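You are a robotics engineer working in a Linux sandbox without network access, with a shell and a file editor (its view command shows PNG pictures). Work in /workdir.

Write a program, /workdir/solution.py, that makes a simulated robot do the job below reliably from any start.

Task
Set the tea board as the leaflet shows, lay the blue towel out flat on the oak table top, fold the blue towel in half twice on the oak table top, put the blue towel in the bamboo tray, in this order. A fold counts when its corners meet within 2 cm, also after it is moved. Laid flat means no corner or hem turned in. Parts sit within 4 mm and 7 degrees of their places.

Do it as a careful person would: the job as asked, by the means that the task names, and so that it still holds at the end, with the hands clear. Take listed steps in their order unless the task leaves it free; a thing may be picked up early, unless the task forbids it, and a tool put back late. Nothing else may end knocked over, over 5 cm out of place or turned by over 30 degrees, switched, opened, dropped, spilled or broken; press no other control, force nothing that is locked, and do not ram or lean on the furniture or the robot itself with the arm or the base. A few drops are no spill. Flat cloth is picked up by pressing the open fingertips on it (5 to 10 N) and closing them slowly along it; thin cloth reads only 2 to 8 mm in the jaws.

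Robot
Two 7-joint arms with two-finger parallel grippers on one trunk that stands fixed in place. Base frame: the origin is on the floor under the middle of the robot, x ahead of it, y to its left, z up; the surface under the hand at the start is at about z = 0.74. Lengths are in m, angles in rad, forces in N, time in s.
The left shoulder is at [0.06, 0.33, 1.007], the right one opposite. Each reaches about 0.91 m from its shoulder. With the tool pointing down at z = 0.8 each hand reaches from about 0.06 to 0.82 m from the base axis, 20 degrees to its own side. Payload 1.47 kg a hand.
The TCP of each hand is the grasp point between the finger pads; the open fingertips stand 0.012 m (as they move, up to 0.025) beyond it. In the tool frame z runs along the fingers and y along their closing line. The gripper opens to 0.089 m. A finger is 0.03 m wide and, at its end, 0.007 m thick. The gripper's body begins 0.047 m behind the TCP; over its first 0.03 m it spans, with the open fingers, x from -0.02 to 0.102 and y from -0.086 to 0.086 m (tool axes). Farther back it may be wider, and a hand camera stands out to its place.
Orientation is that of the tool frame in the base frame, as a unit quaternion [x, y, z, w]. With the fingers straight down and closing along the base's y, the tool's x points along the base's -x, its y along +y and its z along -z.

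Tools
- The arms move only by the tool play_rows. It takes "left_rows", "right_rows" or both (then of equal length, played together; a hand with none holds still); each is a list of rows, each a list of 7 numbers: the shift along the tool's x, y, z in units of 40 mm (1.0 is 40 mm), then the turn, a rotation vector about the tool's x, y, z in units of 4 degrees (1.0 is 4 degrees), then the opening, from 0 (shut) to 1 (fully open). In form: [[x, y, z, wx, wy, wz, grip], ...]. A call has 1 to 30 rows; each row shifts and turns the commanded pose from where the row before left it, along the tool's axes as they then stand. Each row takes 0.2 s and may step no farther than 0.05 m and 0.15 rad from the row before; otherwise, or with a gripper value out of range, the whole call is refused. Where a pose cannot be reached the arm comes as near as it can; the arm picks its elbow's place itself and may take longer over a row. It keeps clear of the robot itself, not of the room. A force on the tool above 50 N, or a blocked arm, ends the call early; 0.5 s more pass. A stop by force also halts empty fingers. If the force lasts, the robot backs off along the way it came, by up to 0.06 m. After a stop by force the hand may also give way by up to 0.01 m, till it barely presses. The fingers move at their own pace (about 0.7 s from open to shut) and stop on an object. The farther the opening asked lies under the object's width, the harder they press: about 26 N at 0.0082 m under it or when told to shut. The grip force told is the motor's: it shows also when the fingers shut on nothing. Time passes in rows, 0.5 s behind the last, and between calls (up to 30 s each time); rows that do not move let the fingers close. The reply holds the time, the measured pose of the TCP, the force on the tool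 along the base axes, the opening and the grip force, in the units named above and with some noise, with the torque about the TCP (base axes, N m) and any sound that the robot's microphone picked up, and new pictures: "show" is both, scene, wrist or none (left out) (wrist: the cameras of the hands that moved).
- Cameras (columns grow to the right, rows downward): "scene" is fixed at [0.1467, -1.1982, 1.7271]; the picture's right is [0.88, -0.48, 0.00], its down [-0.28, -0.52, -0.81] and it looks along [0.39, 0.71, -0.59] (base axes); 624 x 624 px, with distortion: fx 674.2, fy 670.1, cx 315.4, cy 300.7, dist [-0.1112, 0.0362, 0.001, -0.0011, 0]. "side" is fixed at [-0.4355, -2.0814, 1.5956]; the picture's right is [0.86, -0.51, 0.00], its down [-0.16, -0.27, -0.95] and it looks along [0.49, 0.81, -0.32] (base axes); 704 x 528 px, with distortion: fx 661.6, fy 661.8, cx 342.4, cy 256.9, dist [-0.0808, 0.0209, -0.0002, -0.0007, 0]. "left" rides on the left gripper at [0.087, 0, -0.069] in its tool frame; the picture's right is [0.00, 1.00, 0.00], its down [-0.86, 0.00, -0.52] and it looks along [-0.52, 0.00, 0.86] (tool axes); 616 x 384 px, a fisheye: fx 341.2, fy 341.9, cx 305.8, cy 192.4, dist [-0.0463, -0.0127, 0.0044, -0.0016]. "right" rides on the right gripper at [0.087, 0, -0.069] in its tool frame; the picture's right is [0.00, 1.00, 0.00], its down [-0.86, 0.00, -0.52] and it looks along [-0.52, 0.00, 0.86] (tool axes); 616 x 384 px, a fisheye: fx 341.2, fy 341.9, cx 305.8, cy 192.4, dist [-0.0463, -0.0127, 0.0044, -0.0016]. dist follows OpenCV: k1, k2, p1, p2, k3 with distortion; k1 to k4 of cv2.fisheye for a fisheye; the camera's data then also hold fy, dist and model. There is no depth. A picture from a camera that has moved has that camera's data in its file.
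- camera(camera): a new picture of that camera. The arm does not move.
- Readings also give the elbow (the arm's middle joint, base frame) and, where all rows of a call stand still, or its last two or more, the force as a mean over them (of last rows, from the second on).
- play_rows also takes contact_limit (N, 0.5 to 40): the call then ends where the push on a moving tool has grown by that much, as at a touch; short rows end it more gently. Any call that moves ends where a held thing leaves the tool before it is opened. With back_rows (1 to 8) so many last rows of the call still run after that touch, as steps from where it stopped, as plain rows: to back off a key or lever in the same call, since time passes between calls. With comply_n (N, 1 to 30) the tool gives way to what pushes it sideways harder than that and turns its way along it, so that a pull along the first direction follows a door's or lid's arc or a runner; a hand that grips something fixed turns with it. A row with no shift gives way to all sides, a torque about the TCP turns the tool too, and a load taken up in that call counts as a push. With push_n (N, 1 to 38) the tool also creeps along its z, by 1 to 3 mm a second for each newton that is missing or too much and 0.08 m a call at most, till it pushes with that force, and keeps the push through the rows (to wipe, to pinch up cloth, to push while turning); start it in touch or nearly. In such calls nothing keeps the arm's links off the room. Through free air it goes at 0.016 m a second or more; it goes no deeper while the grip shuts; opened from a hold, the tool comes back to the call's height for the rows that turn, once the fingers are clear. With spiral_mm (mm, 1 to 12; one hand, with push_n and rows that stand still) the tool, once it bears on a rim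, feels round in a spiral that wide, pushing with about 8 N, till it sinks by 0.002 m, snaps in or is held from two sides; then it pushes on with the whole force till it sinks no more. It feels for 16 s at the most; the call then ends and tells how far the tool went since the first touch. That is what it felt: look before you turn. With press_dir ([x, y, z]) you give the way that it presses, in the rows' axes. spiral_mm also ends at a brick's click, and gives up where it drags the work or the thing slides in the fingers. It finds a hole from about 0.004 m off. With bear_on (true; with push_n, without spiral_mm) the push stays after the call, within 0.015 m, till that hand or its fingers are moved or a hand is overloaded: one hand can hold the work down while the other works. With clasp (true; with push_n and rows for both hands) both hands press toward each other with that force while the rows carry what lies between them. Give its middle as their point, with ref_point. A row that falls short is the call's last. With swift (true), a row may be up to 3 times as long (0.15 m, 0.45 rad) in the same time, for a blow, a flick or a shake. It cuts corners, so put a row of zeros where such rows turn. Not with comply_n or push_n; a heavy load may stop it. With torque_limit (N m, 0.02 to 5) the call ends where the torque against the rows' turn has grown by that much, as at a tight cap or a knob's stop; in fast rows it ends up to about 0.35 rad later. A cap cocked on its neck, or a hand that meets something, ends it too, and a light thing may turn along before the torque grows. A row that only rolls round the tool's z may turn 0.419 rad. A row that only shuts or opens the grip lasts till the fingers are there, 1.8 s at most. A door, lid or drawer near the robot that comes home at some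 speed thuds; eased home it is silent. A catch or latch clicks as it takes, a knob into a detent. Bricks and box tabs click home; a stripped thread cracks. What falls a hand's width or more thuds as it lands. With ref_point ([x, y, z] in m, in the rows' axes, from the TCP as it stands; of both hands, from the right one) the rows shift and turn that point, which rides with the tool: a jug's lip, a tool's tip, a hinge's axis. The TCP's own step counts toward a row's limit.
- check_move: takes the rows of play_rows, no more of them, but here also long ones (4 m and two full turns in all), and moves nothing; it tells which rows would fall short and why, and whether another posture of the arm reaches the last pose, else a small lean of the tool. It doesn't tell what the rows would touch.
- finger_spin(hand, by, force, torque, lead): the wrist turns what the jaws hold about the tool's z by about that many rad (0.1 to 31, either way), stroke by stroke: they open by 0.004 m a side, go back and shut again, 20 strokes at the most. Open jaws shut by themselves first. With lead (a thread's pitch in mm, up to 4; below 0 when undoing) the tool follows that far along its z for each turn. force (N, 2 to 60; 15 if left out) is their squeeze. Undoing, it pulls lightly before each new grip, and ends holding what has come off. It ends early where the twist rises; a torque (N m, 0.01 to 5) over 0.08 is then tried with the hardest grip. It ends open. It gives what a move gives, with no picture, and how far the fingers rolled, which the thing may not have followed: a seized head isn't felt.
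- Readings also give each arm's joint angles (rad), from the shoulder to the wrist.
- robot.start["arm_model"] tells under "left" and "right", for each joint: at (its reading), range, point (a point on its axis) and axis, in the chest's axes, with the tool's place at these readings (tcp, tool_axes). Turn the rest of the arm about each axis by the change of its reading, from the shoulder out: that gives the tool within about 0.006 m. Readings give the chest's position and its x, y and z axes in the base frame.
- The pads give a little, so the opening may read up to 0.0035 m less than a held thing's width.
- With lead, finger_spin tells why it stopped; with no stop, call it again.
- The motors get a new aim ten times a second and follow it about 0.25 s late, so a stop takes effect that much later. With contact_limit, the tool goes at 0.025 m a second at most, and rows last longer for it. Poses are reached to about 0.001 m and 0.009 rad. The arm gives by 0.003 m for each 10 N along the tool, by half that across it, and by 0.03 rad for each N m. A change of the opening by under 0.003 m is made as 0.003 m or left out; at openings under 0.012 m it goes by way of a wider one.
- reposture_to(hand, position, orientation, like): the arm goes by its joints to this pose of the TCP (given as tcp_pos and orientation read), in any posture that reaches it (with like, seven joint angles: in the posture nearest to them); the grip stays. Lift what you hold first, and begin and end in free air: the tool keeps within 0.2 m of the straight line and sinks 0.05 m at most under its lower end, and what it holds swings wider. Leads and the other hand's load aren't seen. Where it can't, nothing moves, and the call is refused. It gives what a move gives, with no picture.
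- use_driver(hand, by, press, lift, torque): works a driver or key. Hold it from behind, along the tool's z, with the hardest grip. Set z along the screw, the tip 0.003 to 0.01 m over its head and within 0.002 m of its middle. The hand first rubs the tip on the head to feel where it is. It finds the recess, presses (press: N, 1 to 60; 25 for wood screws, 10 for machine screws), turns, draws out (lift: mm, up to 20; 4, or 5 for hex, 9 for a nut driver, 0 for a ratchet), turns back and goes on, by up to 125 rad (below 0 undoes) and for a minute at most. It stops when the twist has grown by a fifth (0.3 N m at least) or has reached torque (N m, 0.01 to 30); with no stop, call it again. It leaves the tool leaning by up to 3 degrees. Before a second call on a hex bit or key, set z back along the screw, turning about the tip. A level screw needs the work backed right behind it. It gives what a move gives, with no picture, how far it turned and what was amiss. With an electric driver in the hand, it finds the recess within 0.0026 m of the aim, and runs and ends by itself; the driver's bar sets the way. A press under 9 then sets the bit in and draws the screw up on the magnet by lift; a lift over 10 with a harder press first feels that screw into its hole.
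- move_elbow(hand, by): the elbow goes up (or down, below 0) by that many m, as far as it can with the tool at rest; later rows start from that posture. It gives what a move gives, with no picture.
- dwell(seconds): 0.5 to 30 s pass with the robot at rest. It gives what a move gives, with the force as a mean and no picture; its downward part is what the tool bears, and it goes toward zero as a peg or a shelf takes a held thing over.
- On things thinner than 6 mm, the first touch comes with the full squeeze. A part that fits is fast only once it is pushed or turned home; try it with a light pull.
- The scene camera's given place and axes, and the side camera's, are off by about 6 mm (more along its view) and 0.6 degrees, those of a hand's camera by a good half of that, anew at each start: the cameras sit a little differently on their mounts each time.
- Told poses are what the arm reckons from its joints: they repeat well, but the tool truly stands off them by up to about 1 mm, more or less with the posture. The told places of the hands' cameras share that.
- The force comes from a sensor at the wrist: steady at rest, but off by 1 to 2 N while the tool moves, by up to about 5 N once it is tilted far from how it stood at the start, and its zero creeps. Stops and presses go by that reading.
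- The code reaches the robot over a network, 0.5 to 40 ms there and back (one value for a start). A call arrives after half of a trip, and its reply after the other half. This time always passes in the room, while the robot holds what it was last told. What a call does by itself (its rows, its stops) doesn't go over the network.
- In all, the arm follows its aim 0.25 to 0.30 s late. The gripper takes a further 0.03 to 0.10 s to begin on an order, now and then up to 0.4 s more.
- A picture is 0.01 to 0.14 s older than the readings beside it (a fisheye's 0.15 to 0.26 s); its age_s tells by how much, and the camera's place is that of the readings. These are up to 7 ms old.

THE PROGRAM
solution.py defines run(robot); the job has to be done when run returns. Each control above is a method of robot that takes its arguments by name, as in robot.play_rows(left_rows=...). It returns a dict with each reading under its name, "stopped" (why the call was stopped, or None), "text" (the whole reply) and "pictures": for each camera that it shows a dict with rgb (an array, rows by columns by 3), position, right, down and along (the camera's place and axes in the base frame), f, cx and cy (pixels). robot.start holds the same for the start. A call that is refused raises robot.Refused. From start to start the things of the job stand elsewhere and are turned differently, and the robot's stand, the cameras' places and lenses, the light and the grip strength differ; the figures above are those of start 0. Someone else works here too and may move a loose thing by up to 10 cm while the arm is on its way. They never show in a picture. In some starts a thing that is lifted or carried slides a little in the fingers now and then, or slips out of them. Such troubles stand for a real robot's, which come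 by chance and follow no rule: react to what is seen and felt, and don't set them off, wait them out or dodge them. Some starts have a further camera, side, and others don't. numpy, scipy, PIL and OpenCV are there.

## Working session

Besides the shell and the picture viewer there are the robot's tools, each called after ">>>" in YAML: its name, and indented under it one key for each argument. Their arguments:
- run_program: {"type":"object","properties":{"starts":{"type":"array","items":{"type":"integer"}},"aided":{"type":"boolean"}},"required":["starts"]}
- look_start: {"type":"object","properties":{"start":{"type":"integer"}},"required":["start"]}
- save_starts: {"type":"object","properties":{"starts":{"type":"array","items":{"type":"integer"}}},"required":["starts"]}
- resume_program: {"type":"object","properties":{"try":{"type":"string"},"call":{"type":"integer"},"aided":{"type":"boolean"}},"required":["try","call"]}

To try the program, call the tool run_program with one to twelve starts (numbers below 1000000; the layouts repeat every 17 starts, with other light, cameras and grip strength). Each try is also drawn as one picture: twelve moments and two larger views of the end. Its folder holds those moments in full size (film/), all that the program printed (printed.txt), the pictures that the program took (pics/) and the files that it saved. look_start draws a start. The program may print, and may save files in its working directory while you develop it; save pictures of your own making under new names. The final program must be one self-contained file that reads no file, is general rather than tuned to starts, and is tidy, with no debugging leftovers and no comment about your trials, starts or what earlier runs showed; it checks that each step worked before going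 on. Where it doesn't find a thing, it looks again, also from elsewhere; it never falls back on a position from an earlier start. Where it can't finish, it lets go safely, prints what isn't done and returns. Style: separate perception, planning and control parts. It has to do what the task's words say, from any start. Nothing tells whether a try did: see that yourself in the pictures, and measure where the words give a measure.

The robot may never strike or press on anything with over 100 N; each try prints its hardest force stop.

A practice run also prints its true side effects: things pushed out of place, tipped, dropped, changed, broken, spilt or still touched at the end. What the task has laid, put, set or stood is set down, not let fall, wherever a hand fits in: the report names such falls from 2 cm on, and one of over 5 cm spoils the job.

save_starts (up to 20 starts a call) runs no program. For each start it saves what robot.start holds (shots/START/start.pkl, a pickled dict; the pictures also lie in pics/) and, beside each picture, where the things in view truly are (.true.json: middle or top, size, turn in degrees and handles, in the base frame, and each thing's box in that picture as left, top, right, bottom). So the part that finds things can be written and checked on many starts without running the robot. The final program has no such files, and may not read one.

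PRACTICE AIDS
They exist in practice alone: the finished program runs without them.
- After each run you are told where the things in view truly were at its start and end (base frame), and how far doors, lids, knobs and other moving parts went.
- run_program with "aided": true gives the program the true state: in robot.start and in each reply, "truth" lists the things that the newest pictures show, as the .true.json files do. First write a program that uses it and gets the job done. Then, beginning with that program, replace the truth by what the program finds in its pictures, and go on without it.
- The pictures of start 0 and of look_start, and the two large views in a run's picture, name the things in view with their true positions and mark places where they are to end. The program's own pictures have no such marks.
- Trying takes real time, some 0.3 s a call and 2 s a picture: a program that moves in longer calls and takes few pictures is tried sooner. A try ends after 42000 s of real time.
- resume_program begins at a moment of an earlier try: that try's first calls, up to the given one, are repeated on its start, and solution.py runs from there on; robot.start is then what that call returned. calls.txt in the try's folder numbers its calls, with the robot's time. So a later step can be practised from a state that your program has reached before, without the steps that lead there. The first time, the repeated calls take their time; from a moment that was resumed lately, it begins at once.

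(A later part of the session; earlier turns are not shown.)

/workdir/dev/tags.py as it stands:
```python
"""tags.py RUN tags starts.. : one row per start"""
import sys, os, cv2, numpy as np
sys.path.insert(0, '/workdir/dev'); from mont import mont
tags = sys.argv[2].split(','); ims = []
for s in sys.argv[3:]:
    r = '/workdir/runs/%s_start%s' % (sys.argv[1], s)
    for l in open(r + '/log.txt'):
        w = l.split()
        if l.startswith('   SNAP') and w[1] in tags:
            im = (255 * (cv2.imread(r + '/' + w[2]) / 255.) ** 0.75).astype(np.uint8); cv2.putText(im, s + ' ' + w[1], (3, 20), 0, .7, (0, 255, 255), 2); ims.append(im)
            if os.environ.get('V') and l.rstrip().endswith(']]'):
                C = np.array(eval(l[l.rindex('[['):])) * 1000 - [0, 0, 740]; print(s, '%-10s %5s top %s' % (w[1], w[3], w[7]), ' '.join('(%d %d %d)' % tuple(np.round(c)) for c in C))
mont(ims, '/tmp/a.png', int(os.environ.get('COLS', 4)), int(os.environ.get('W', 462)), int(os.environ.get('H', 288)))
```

View /tmp/a.png

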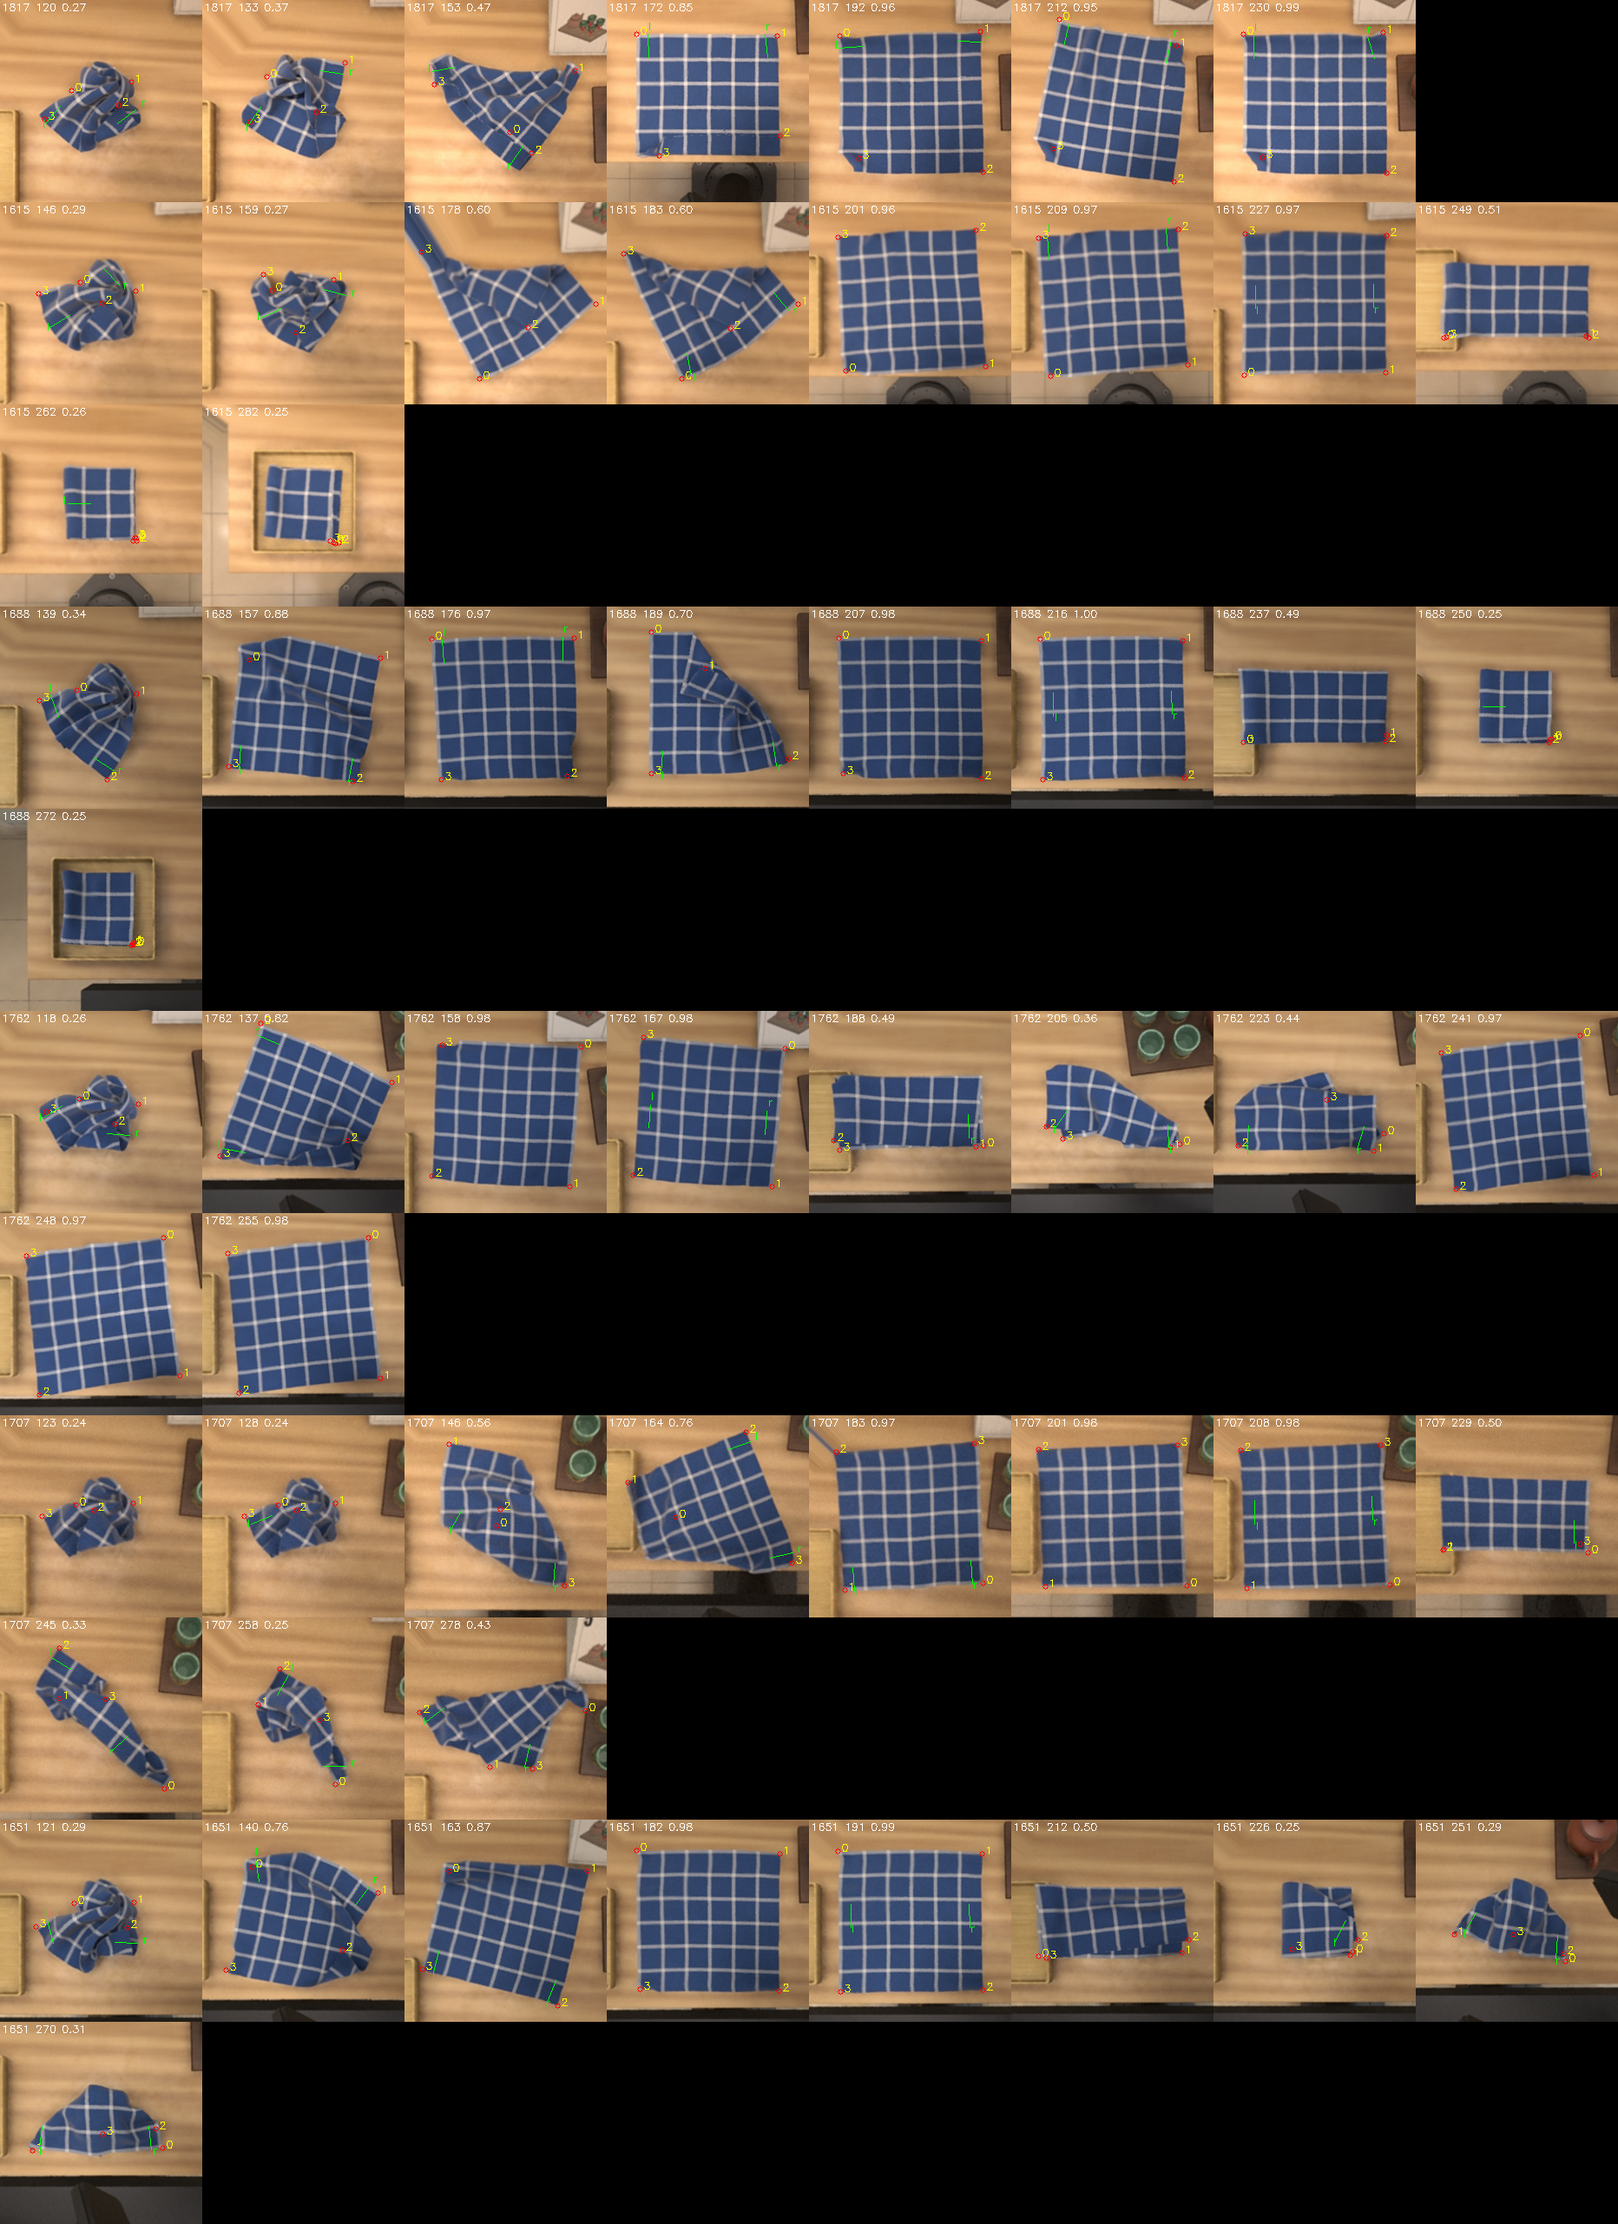

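```bash
cd /workdir; for r in 030 032 033; do python3 dev/sum.py $r | sed 's/\[[0-9]* /[/g' | grep "^==" | cut -c1-330; done; grep "^LOOK" runs/038_start1817/log.txt | tail -4 | sed 's/.*| //' | cut -c1-200
```

```text
== 833 [a.29] 2 [a.77] 2 [a.99 O g6 r13] 2 [a.98 O g14 r11] s [a1.00 F g5 r6] 2 [a.51] 
== 848 [a.26] 2 [a.83] 2 [a.96 g17 r11] 2 [a.98 g22 r17] 2 [a1.00 O g10 r7] s [a1.02 O g16 r16] s [a.98 O g10 r9] 2 [a.99 O g10 r9] s [a1.00 F g5 r3] 2 [a.52] 
== 851 [a.27] 2 [a.86 g10 r9] 2 [a.99 F g6 r5] 2 [a.52] 
== 866 [a.22] 2 [a.75] 2 [a.98 F g6 r7] 2 [a.49] 
== 869 [a.28] 2 [a.90 g44 r32] 2 [a.98 F g6 r6] 2 [a.50] 
== 887 [a.24] 2 [a.46] 2 [a1.00 F g5 r3] 2 [a.52] 
== 905 [a.26] 2 [a.69] 2 [a.98 O g12 r10] s [a.98 g4 r4] 2 [a.97 O g5 r9] 2 [a.97 O g5 r6] 2 [a.97 g29 r21] 2 [a.97 O g9 r11] s [a.99 O g8 r6] s [a.99 F g6 r7] 2 [a.49] 
== 923 [a.33] 2 [a.90 g36 r27] 2 [a.99 O g11 r9] s [a1.00 O g11 r7] s [a1.00 O g7 r8] 2 [a.99 O g5 r4] 2 [a.98 F g6 r7] 2 [a.51] 
== 943 
== 961 [a.27] 2 [a.81] 2 [a.98 O g6 r5] 2 [a.99 F g5 r4] 2 [a.51] 
== 980 
== 999 [a.29] 2 [a.92 g11 r14] 2 [a.99 F g6 r7] 2 [a.51] 
== 1309 [a.29] 2 [a.70] 2 [a.99 F g5 r3] 2 [a.50] 
== 1327 [a.26] 2 [a.87 g14 r10] 2 [a.97 O g4 r7] 2 [a1.00 F g4 r4] 2 [a.52] 
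== 1346 [a.23] 2 [a.63] 2 [a.96 O g8 r9] s [a.94 g20 r18] 2 [a.97 O g3 r7] 2 [a.98 O g10 r9] s [a.99 O g3 r8] 2 [a.96 O g3 r6] 2 [a.97 O g6 r8] 2 [a.97 O g8 r6] s [a.98 O g10 r9] s [a.99 O g6 r9] 2
== 1365 [a.33] 2 [a.86 g39 r28] 2 [a.99 O g8 r6] s [a1.00 O g7 r9] 2 [a.97 O g8 r13] s [a.99 F g4 r5] 2 [a.50] 
== 1388 [a.25] 2 [a.78] 2 HANGFAIL [a.50] 2 [a.99 F g6 r7] 2 [a.51] 
== 1404 [a.33] 2 [a.91 g8 r31] 2 [a.99 F g4 r5] 2 [a.51] 
== 1422 [a.25] moved [a.25] 2x 1 [a.52] 2 [a.92 g20 r15] 2 [a.99 O g7 r9] 2 [a.99 F g6 r5] 2 [a.50] 
== 1442 [a.29] 2 [a.95 O g8 r8] s [a.98 O g4 r6] 2 [a.98 O g6 r13] 2 [a.98 O g4 r9] 2 [a.98 O g7 r9] 2 HANGFAIL [a.66] 2 [a1.00 F g6 r5] 2 [a.52] 
== 1460 [a.26] 2 [a.74] 2 [a.97 O g22 r16] s [a.99 O g14 r10] s [a.99 O g11 r7] 2 [a1.00 O g9 r6] s [a1.00 O g9 r6] s [a1.00 O g9 r6] 2 [a1.00 O g9 r6] s [a1.01 O g9 r6] s [a1.01 g9 r6] 2 [a.98 O g9 r6] s [a1.00 O g8 r5] s [a.99 O g8 r5] 2 [a.97 O g11 r7] s [a.99 O g9 r6] s [a.99 O g9 r6] 2 [a.98 O g7 r5] 2
== 1475 [a.30] 2 [a.80] 2 [a.97 O g4 r3] 2 [a1.00 F g7 r7] 2 [a.52] 
== 1481 [a.28] 2 [a.81] 2 HANGFAIL [a.43] 2 [a.84] 2 [a.97 O g6 r11] 2 [a.98 F g6 r6] 2 [a.51] 
== 1504 [a.23] 2 [a.49] 2 [a.90 g21 r19] 2 [a.99 F g7 r6] 2 [a.49] 
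== 1530 [a.29] 2 [a.71] 2 [a.99 F g5 r4] 2 [a.50] 
== 1532 [a.28] 2 [a.43] 2 [a.97 O g17 r13] h [a.98 O g14 r12] h [a1.00 O g9 r11] s [a1.00 O g5 r11] 2 [a.99 O g11 r9] s [a.99 O g5 r8] 2 [a.93 g51 r36] 2 [a.93 g51 r36] 2 [a.97 O g21 r14] h [a.99 O g20 r14] s [a.99 F g6 r4] 2 [a.51] 
== 1535 [a.33] 2 [a.87 g38 r28] 2 [a.98 O g8 r7] h [a.99 O g10 r10] s [a.98 F g7 r6] 2 [a.51] 
== 1548 [a.26] 2 [a.85] 2 [a.95 O g10 r8] h [a.97 O g11 r10] s [a.99 O g9 r7] s [a.99 F g6 r7] 2 [a.51] 
== 1551 [a.26] 2 [a.59] 2 [a.97 O g14 r11] h [a.97 O g18 r16] s [a.95 g28 r20] 2 [a.99 O g14 r10] h [a1.00 O g15 r10] s [a1.01 O g11 r7] 2 [a.99 O g12 r8] h [a.99 O g12 r9] h [a1.01 O g11 r7] s [a1.01 O g11 r7] 2 [a.97 O g12 r11] h [a.98 O g12 r9] h [a1.01 O g12 r9] s [a1.01 O g12 r8] 2
== 1555 [a.22] 2 [a.32] 2 [a.63] 2 [a.98 O g11 r10] h [a.99 O g11 r8] s [a1.00 F g6 r6] 2 [a.51] 
== 1567 [a.24] 2 [a.32] 2 LAYFAIL [a.68] 2 [a.80] 2 [a.81] 2 [a.79] 2
== 1571 [a.22] moved [a.22] 2x 1 [a.41] 2 [a.97 O g9 r7] h [a.99 O g10 r7] s [a1.00 F g6 r4] 2 [a.51] 
== 1574 [a.32] 2 [a.98 O g5 r5] h [a1.00 F g4 r7] 2 [a.51] 
== 1587 [a.23] 2 [a.57] 2 [a.68] 2 HANGFAIL [a.45] 2 [a.86 g46 r35] 2 [a.94 g13 r10] 2 [a.99 F g7 r6] 2 [a.51] 
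== 1592 [a.25] 2 [a.81] 2 [a.94 O g13 r13] h [a.96 O g12 r13] s [a.97 O g10 r12] s [a.99 O g10 r7] 2 [a.97 O g4 r10] h [a.97 O g5 r9] h [a.98 O g8 r13] s [a.99 O g12 r10] h [a.98 O g11 r9] s [a.96 g11 r11] 2 [a1.00 g5 r4] 2 [a.99 O g9 r6] h [a1.00 F g7 r5] 2 [a.52] 
== 1594 [a.30] 2 [a.79] 2 [a1.00 F g6 r5] 2 [a.52] 
open 0.85 top 0.762  d01 291 d12 207 d23 255 d30 256 d02 364 d13 349 [[0.551, 0.179, 0.741], [0.548, -0.112, 0.742], [0.341, -0.118, 0.745], [0.299, 0.133, 0.741]]
open 0.96 top 0.753  d01 292 d12 291 d23 260 d30 257 d02 410 d13 364 [[0.705, 0.181, 0.741], [0.714, -0.111, 0.741], [0.423, -0.117, 0.741], [0.451, 0.141, 0.741]]
open 0.95 top 0.752  d01 248 d12 284 d23 260 d30 266 d02 411 d13 334 [[0.741, 0.135, 0.746], [0.689, -0.107, 0.741], [0.405, -0.101, 0.741], [0.475, 0.149, 0.741]]
open 0.99 top 0.753  d01 289 d12 292 d23 259 d30 258 d02 414 d13 359 [[0.71, 0.168, 0.743], [0.713, -0.121, 0.744], [0.421, -0.128, 0.741], [0.455, 0.129, 0.741]]
```

```bash
cd /workdir; V=1 COLS=5 W=370 H=230 python3 dev/tags.py 038 3pinch,3draw,3corner,3cornertop,3near 1615 1633 1669 1688 1781 1799 | grep -v "cornertop"; for s in 1615 1633 1688; do grep -A1 "draw/carry\|stow/let_go\|let_go/jaws\|let_go/_call" runs/038_start$s/trace.txt | tail -12 | cut -c1-150; done
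```

```text
1615 3pinch     0.0053 top 0.774 (403 -98 10) (398 -93 3) (399 -97 1) (407 -95 10)
1615 3draw      0.0035 top 0.785 (399 207 14) (397 205 8) (398 196 7) (402 213 15)
1615 3corner    0.0889 top 0.773 (400 208 14) (398 205 9) (400 198 7) (403 214 15)
1633 3pinch     0.012 top 0.769 (382 -53 14) (378 -43 1) (372 -46 1) (389 -57 7)
1633 3draw      0.012 top 0.775 (355 255 18) (363 241 6) (356 242 6) (360 244 17)
1633 3corner    0.0888 top 0.768 (355 253 19) (363 240 6) (357 241 6) (360 243 16)
1669 3pinch     0.0123 top 0.772 (294 116 21) (293 103 1) (291 103 3) (313 103 4)
1669 3draw      0.0123 top 0.778 (254 407 25) (259 382 6) (258 382 7) (267 394 13)
1669 3corner    0.0889 top 0.766 (254 407 25) (259 381 6) (258 382 7) (267 394 13)
1688 3pinch     0.008 top 0.770 (300 48 10) (299 50 3) (293 52 7) (301 47 9)
1688 3draw      0.008 top 0.781 (258 352 17) (262 355 9) (257 357 13) (259 353 15)
1688 3corner    0.0888 top 0.769 (258 352 16) (262 355 9) (257 357 13) (259 353 14)
1781 3pinch     0.0106 top 0.776 (420 -53 10) (453 -43 11) (431 -46 3) (424 -52 1)
1781 3draw      0.0106 top 0.778 (407 239 16) (436 253 19) (418 237 9) (411 237 6)
1781 3corner    0.0889 top 0.779 (406 238 16) (436 252 19) (418 237 9) (411 236 6)
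1799 3pinch     0.0032 top 0.780 (333 -8 1) (331 2 11) (336 -8 16) (331 -2 17)
1799 3draw      0.0035 top 0.792 (305 284 6) (302 312 16) (304 304 20) (302 311 21)
1799 3corner    0.0888 top 0.773 (305 283 6) (302 309 16) (304 302 20) (302 308 21)
259 t=470.8 real=2962 let_go/jaws/_call  | l [0.4806, -0.1052, 0.777] F[-0.1, -0.4, -0.2] op0.0301 M[0.08, 0.0, 0.01] ff0 q 0.9 1.1 0.1 0.9 -0.4 1.6 1
        towel [[0.41, -0.104, 0.753], [0.405, -0.1, 0.743], [0.405, -0.106, 0.742], [0.412, -0.102, 0.754]] open 0.26 top 0.770
260 t=472.3 real=2968 fold_again/let_go/_call  | l [0.4773, -0.136, 0.8476] F[0.3, 0.0, -0.4] op0.0301 M[0.03, 0.03, 0.03] ff0 q 0.9 0.8 0.1 1.2 -0.4 
        towel [[0.41, -0.104, 0.753], [0.405, -0.1, 0.743], [0.405, -0.106, 0.742], [0.412, -0.102, 0.754]] open 0.26 top 0.770
--
277 t=512.6 real=3292 draw/carry/_call  | l [0.4804, 0.3099, 0.7781] F[-1.2, -2.3, 8.6] op0.0035 M[-0.05, -0.04, 0.01] ff28 q -0.2 0.2 0.3 2.4 -0.1 0.
        towel [[0.399, 0.207, 0.754], [0.397, 0.205, 0.748], [0.398, 0.196, 0.747], [0.402, 0.213, 0.755]] open 0.23 top 0.785
--
279 t=515.4 real=3347 let_go/jaws/_call  | l [0.4803, 0.3102, 0.7792] F[-0.4, -0.6, -0.2] op0.0504 M[0.1, -0.06, 0.01] ff0 q -0.2 0.2 0.3 2.4 -0.1 0.5
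        towel [[0.4, 0.208, 0.754], [0.398, 0.205, 0.749], [0.4, 0.198, 0.747], [0.403, 0.214, 0.755]] open 0.25 top 0.773
280 t=516.7 real=3359 stow/let_go/_call  | l [0.4782, 0.3103, 0.8439] F[-0.1, -0.3, -0.2] op0.0504 M[0.05, 0.0, 0.01] ff0 q -0.3 0.0 0.3 2.4 -0.0 0.7 
        towel [[0.4, 0.208, 0.754], [0.398, 0.205, 0.749], [0.4, 0.198, 0.747], [0.403, 0.214, 0.755]] open 0.25 top 0.773
214 t=388.2 real=2490 let_go/jaws/_call  | l [0.4482, -0.0624, 0.7757] F[0.4, -0.1, -0.4] op0.0297 M[0.03, 0.02, 0.02] ff0 q 0.9 1.0 0.1 1.1 -0.5 1.7 
        towel [[0.382, -0.059, 0.755], [0.379, -0.049, 0.741], [0.373, -0.053, 0.741], [0.392, -0.063, 0.747]] open 0.25 top 0.762
215 t=389.7 real=2497 fold_again/let_go/_call  | l [0.4449, -0.0945, 0.8478] F[-0.3, -0.3, -0.4] op0.0297 M[0.03, -0.06, -0.02] ff0 q 0.9 0.8 0.2 1.2 
        towel [[0.383, -0.059, 0.756], [0.379, -0.049, 0.741], [0.373, -0.053, 0.741], [0.392, -0.063, 0.747]] open 0.26 top 0.761
--
232 t=428.6 real=2728 draw/carry/_call  | l [0.431, 0.359, 0.7769] F[0.3, -1.0, 1.6] op0.0120 M[-0.04, 0.01, 0.01] ff25 q -0.1 0.1 0.0 2.6 -0.0 0.5 -0
        towel [[0.355, 0.255, 0.758], [0.363, 0.241, 0.746], [0.356, 0.242, 0.746], [0.36, 0.244, 0.757]] open 0.23 top 0.775
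--
234 t=430.1 real=2752 let_go/jaws/_call  | l [0.4305, 0.359, 0.7766] F[-0.1, -0.5, -0.3] op0.0504 M[0.03, -0.03, -0.01] ff0 q -0.1 0.1 0.0 2.6 -0.0 0.
        towel [[0.355, 0.253, 0.759], [0.363, 0.24, 0.746], [0.357, 0.241, 0.746], [0.36, 0.243, 0.756]] open 0.25 top 0.768
235 t=431.4 real=2757 stow/let_go/_call  | l [0.431, 0.3588, 0.8462] F[0.3, 0.0, -0.7] op0.0504 M[-0.02, 0.06, -0.02] ff0 q -0.1 -0.1 0.0 2.6 -0.0 0.7
        towel [[0.355, 0.253, 0.759], [0.363, 0.24, 0.746], [0.357, 0.241, 0.746], [0.36, 0.243, 0.756]] open 0.25 top 0.768
247 t=434.1 real=2644 let_go/jaws/_call  | l [0.3667, 0.0361, 0.7757] F[0.0, 0.5, 0.0] op0.0296 M[-0.05, 0.0, 0.0] ff0 q 0.7 0.6 0.3 1.8 -0.5 1.4 1.3
        towel [[0.302, 0.042, 0.749], [0.3, 0.045, 0.743], [0.294, 0.047, 0.748], [0.302, 0.042, 0.747]] open 0.25 top 0.760
248 t=435.7 real=2649 fold_again/let_go/_call  | l [0.3658, 0.0007, 0.8455] F[0.0, 0.8, -0.7] op0.0296 M[-0.01, 0.0, 0.0] ff0 q 0.8 0.6 0.3 1.7 -0.5 1
        towel [[0.302, 0.042, 0.749], [0.3, 0.045, 0.743], [0.294, 0.047, 0.748], [0.302, 0.042, 0.747]] open 0.25 top 0.760
--
267 t=476.5 real=2963 draw/carry/_call  | l [0.3302, 0.4579, 0.7784] F[0.0, 0.8, 0.0] op0.0080 M[-0.13, 0.01, 0.0] ff14 q -0.5 -0.1 0.1 2.9 0.0 0.4 -0
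        towel [[0.258, 0.352, 0.757], [0.262, 0.355, 0.749], [0.257, 0.357, 0.753], [0.259, 0.353, 0.755]] open 0.21 top 0.781
--
269 t=478.3 real=2995 let_go/jaws/_call  | l [0.3302, 0.4578, 0.7784] F[-0.1, 0.8, -0.2] op0.0500 M[-0.11, -0.02, 0.0] ff0 q -0.5 -0.1 0.1 2.9 0.0 0.4
        towel [[0.258, 0.352, 0.756], [0.262, 0.355, 0.749], [0.257, 0.357, 0.753], [0.259, 0.352, 0.754]] open 0.24 top 0.773
270 t=479.6 real=3008 stow/let_go/_call  | l [0.3298, 0.4574, 0.8485] F[-0.1, 0.6, -0.4] op0.0500 M[-0.08, 0.0, 0.0] ff0 q -0.5 -0.4 0.1 2.8 0.0 0.7 -
        towel [[0.258, 0.352, 0.756], [0.262, 0.355, 0.749], [0.257, 0.357, 0.753], [0.259, 0.353, 0.754]] open 0.25 top 0.769
```

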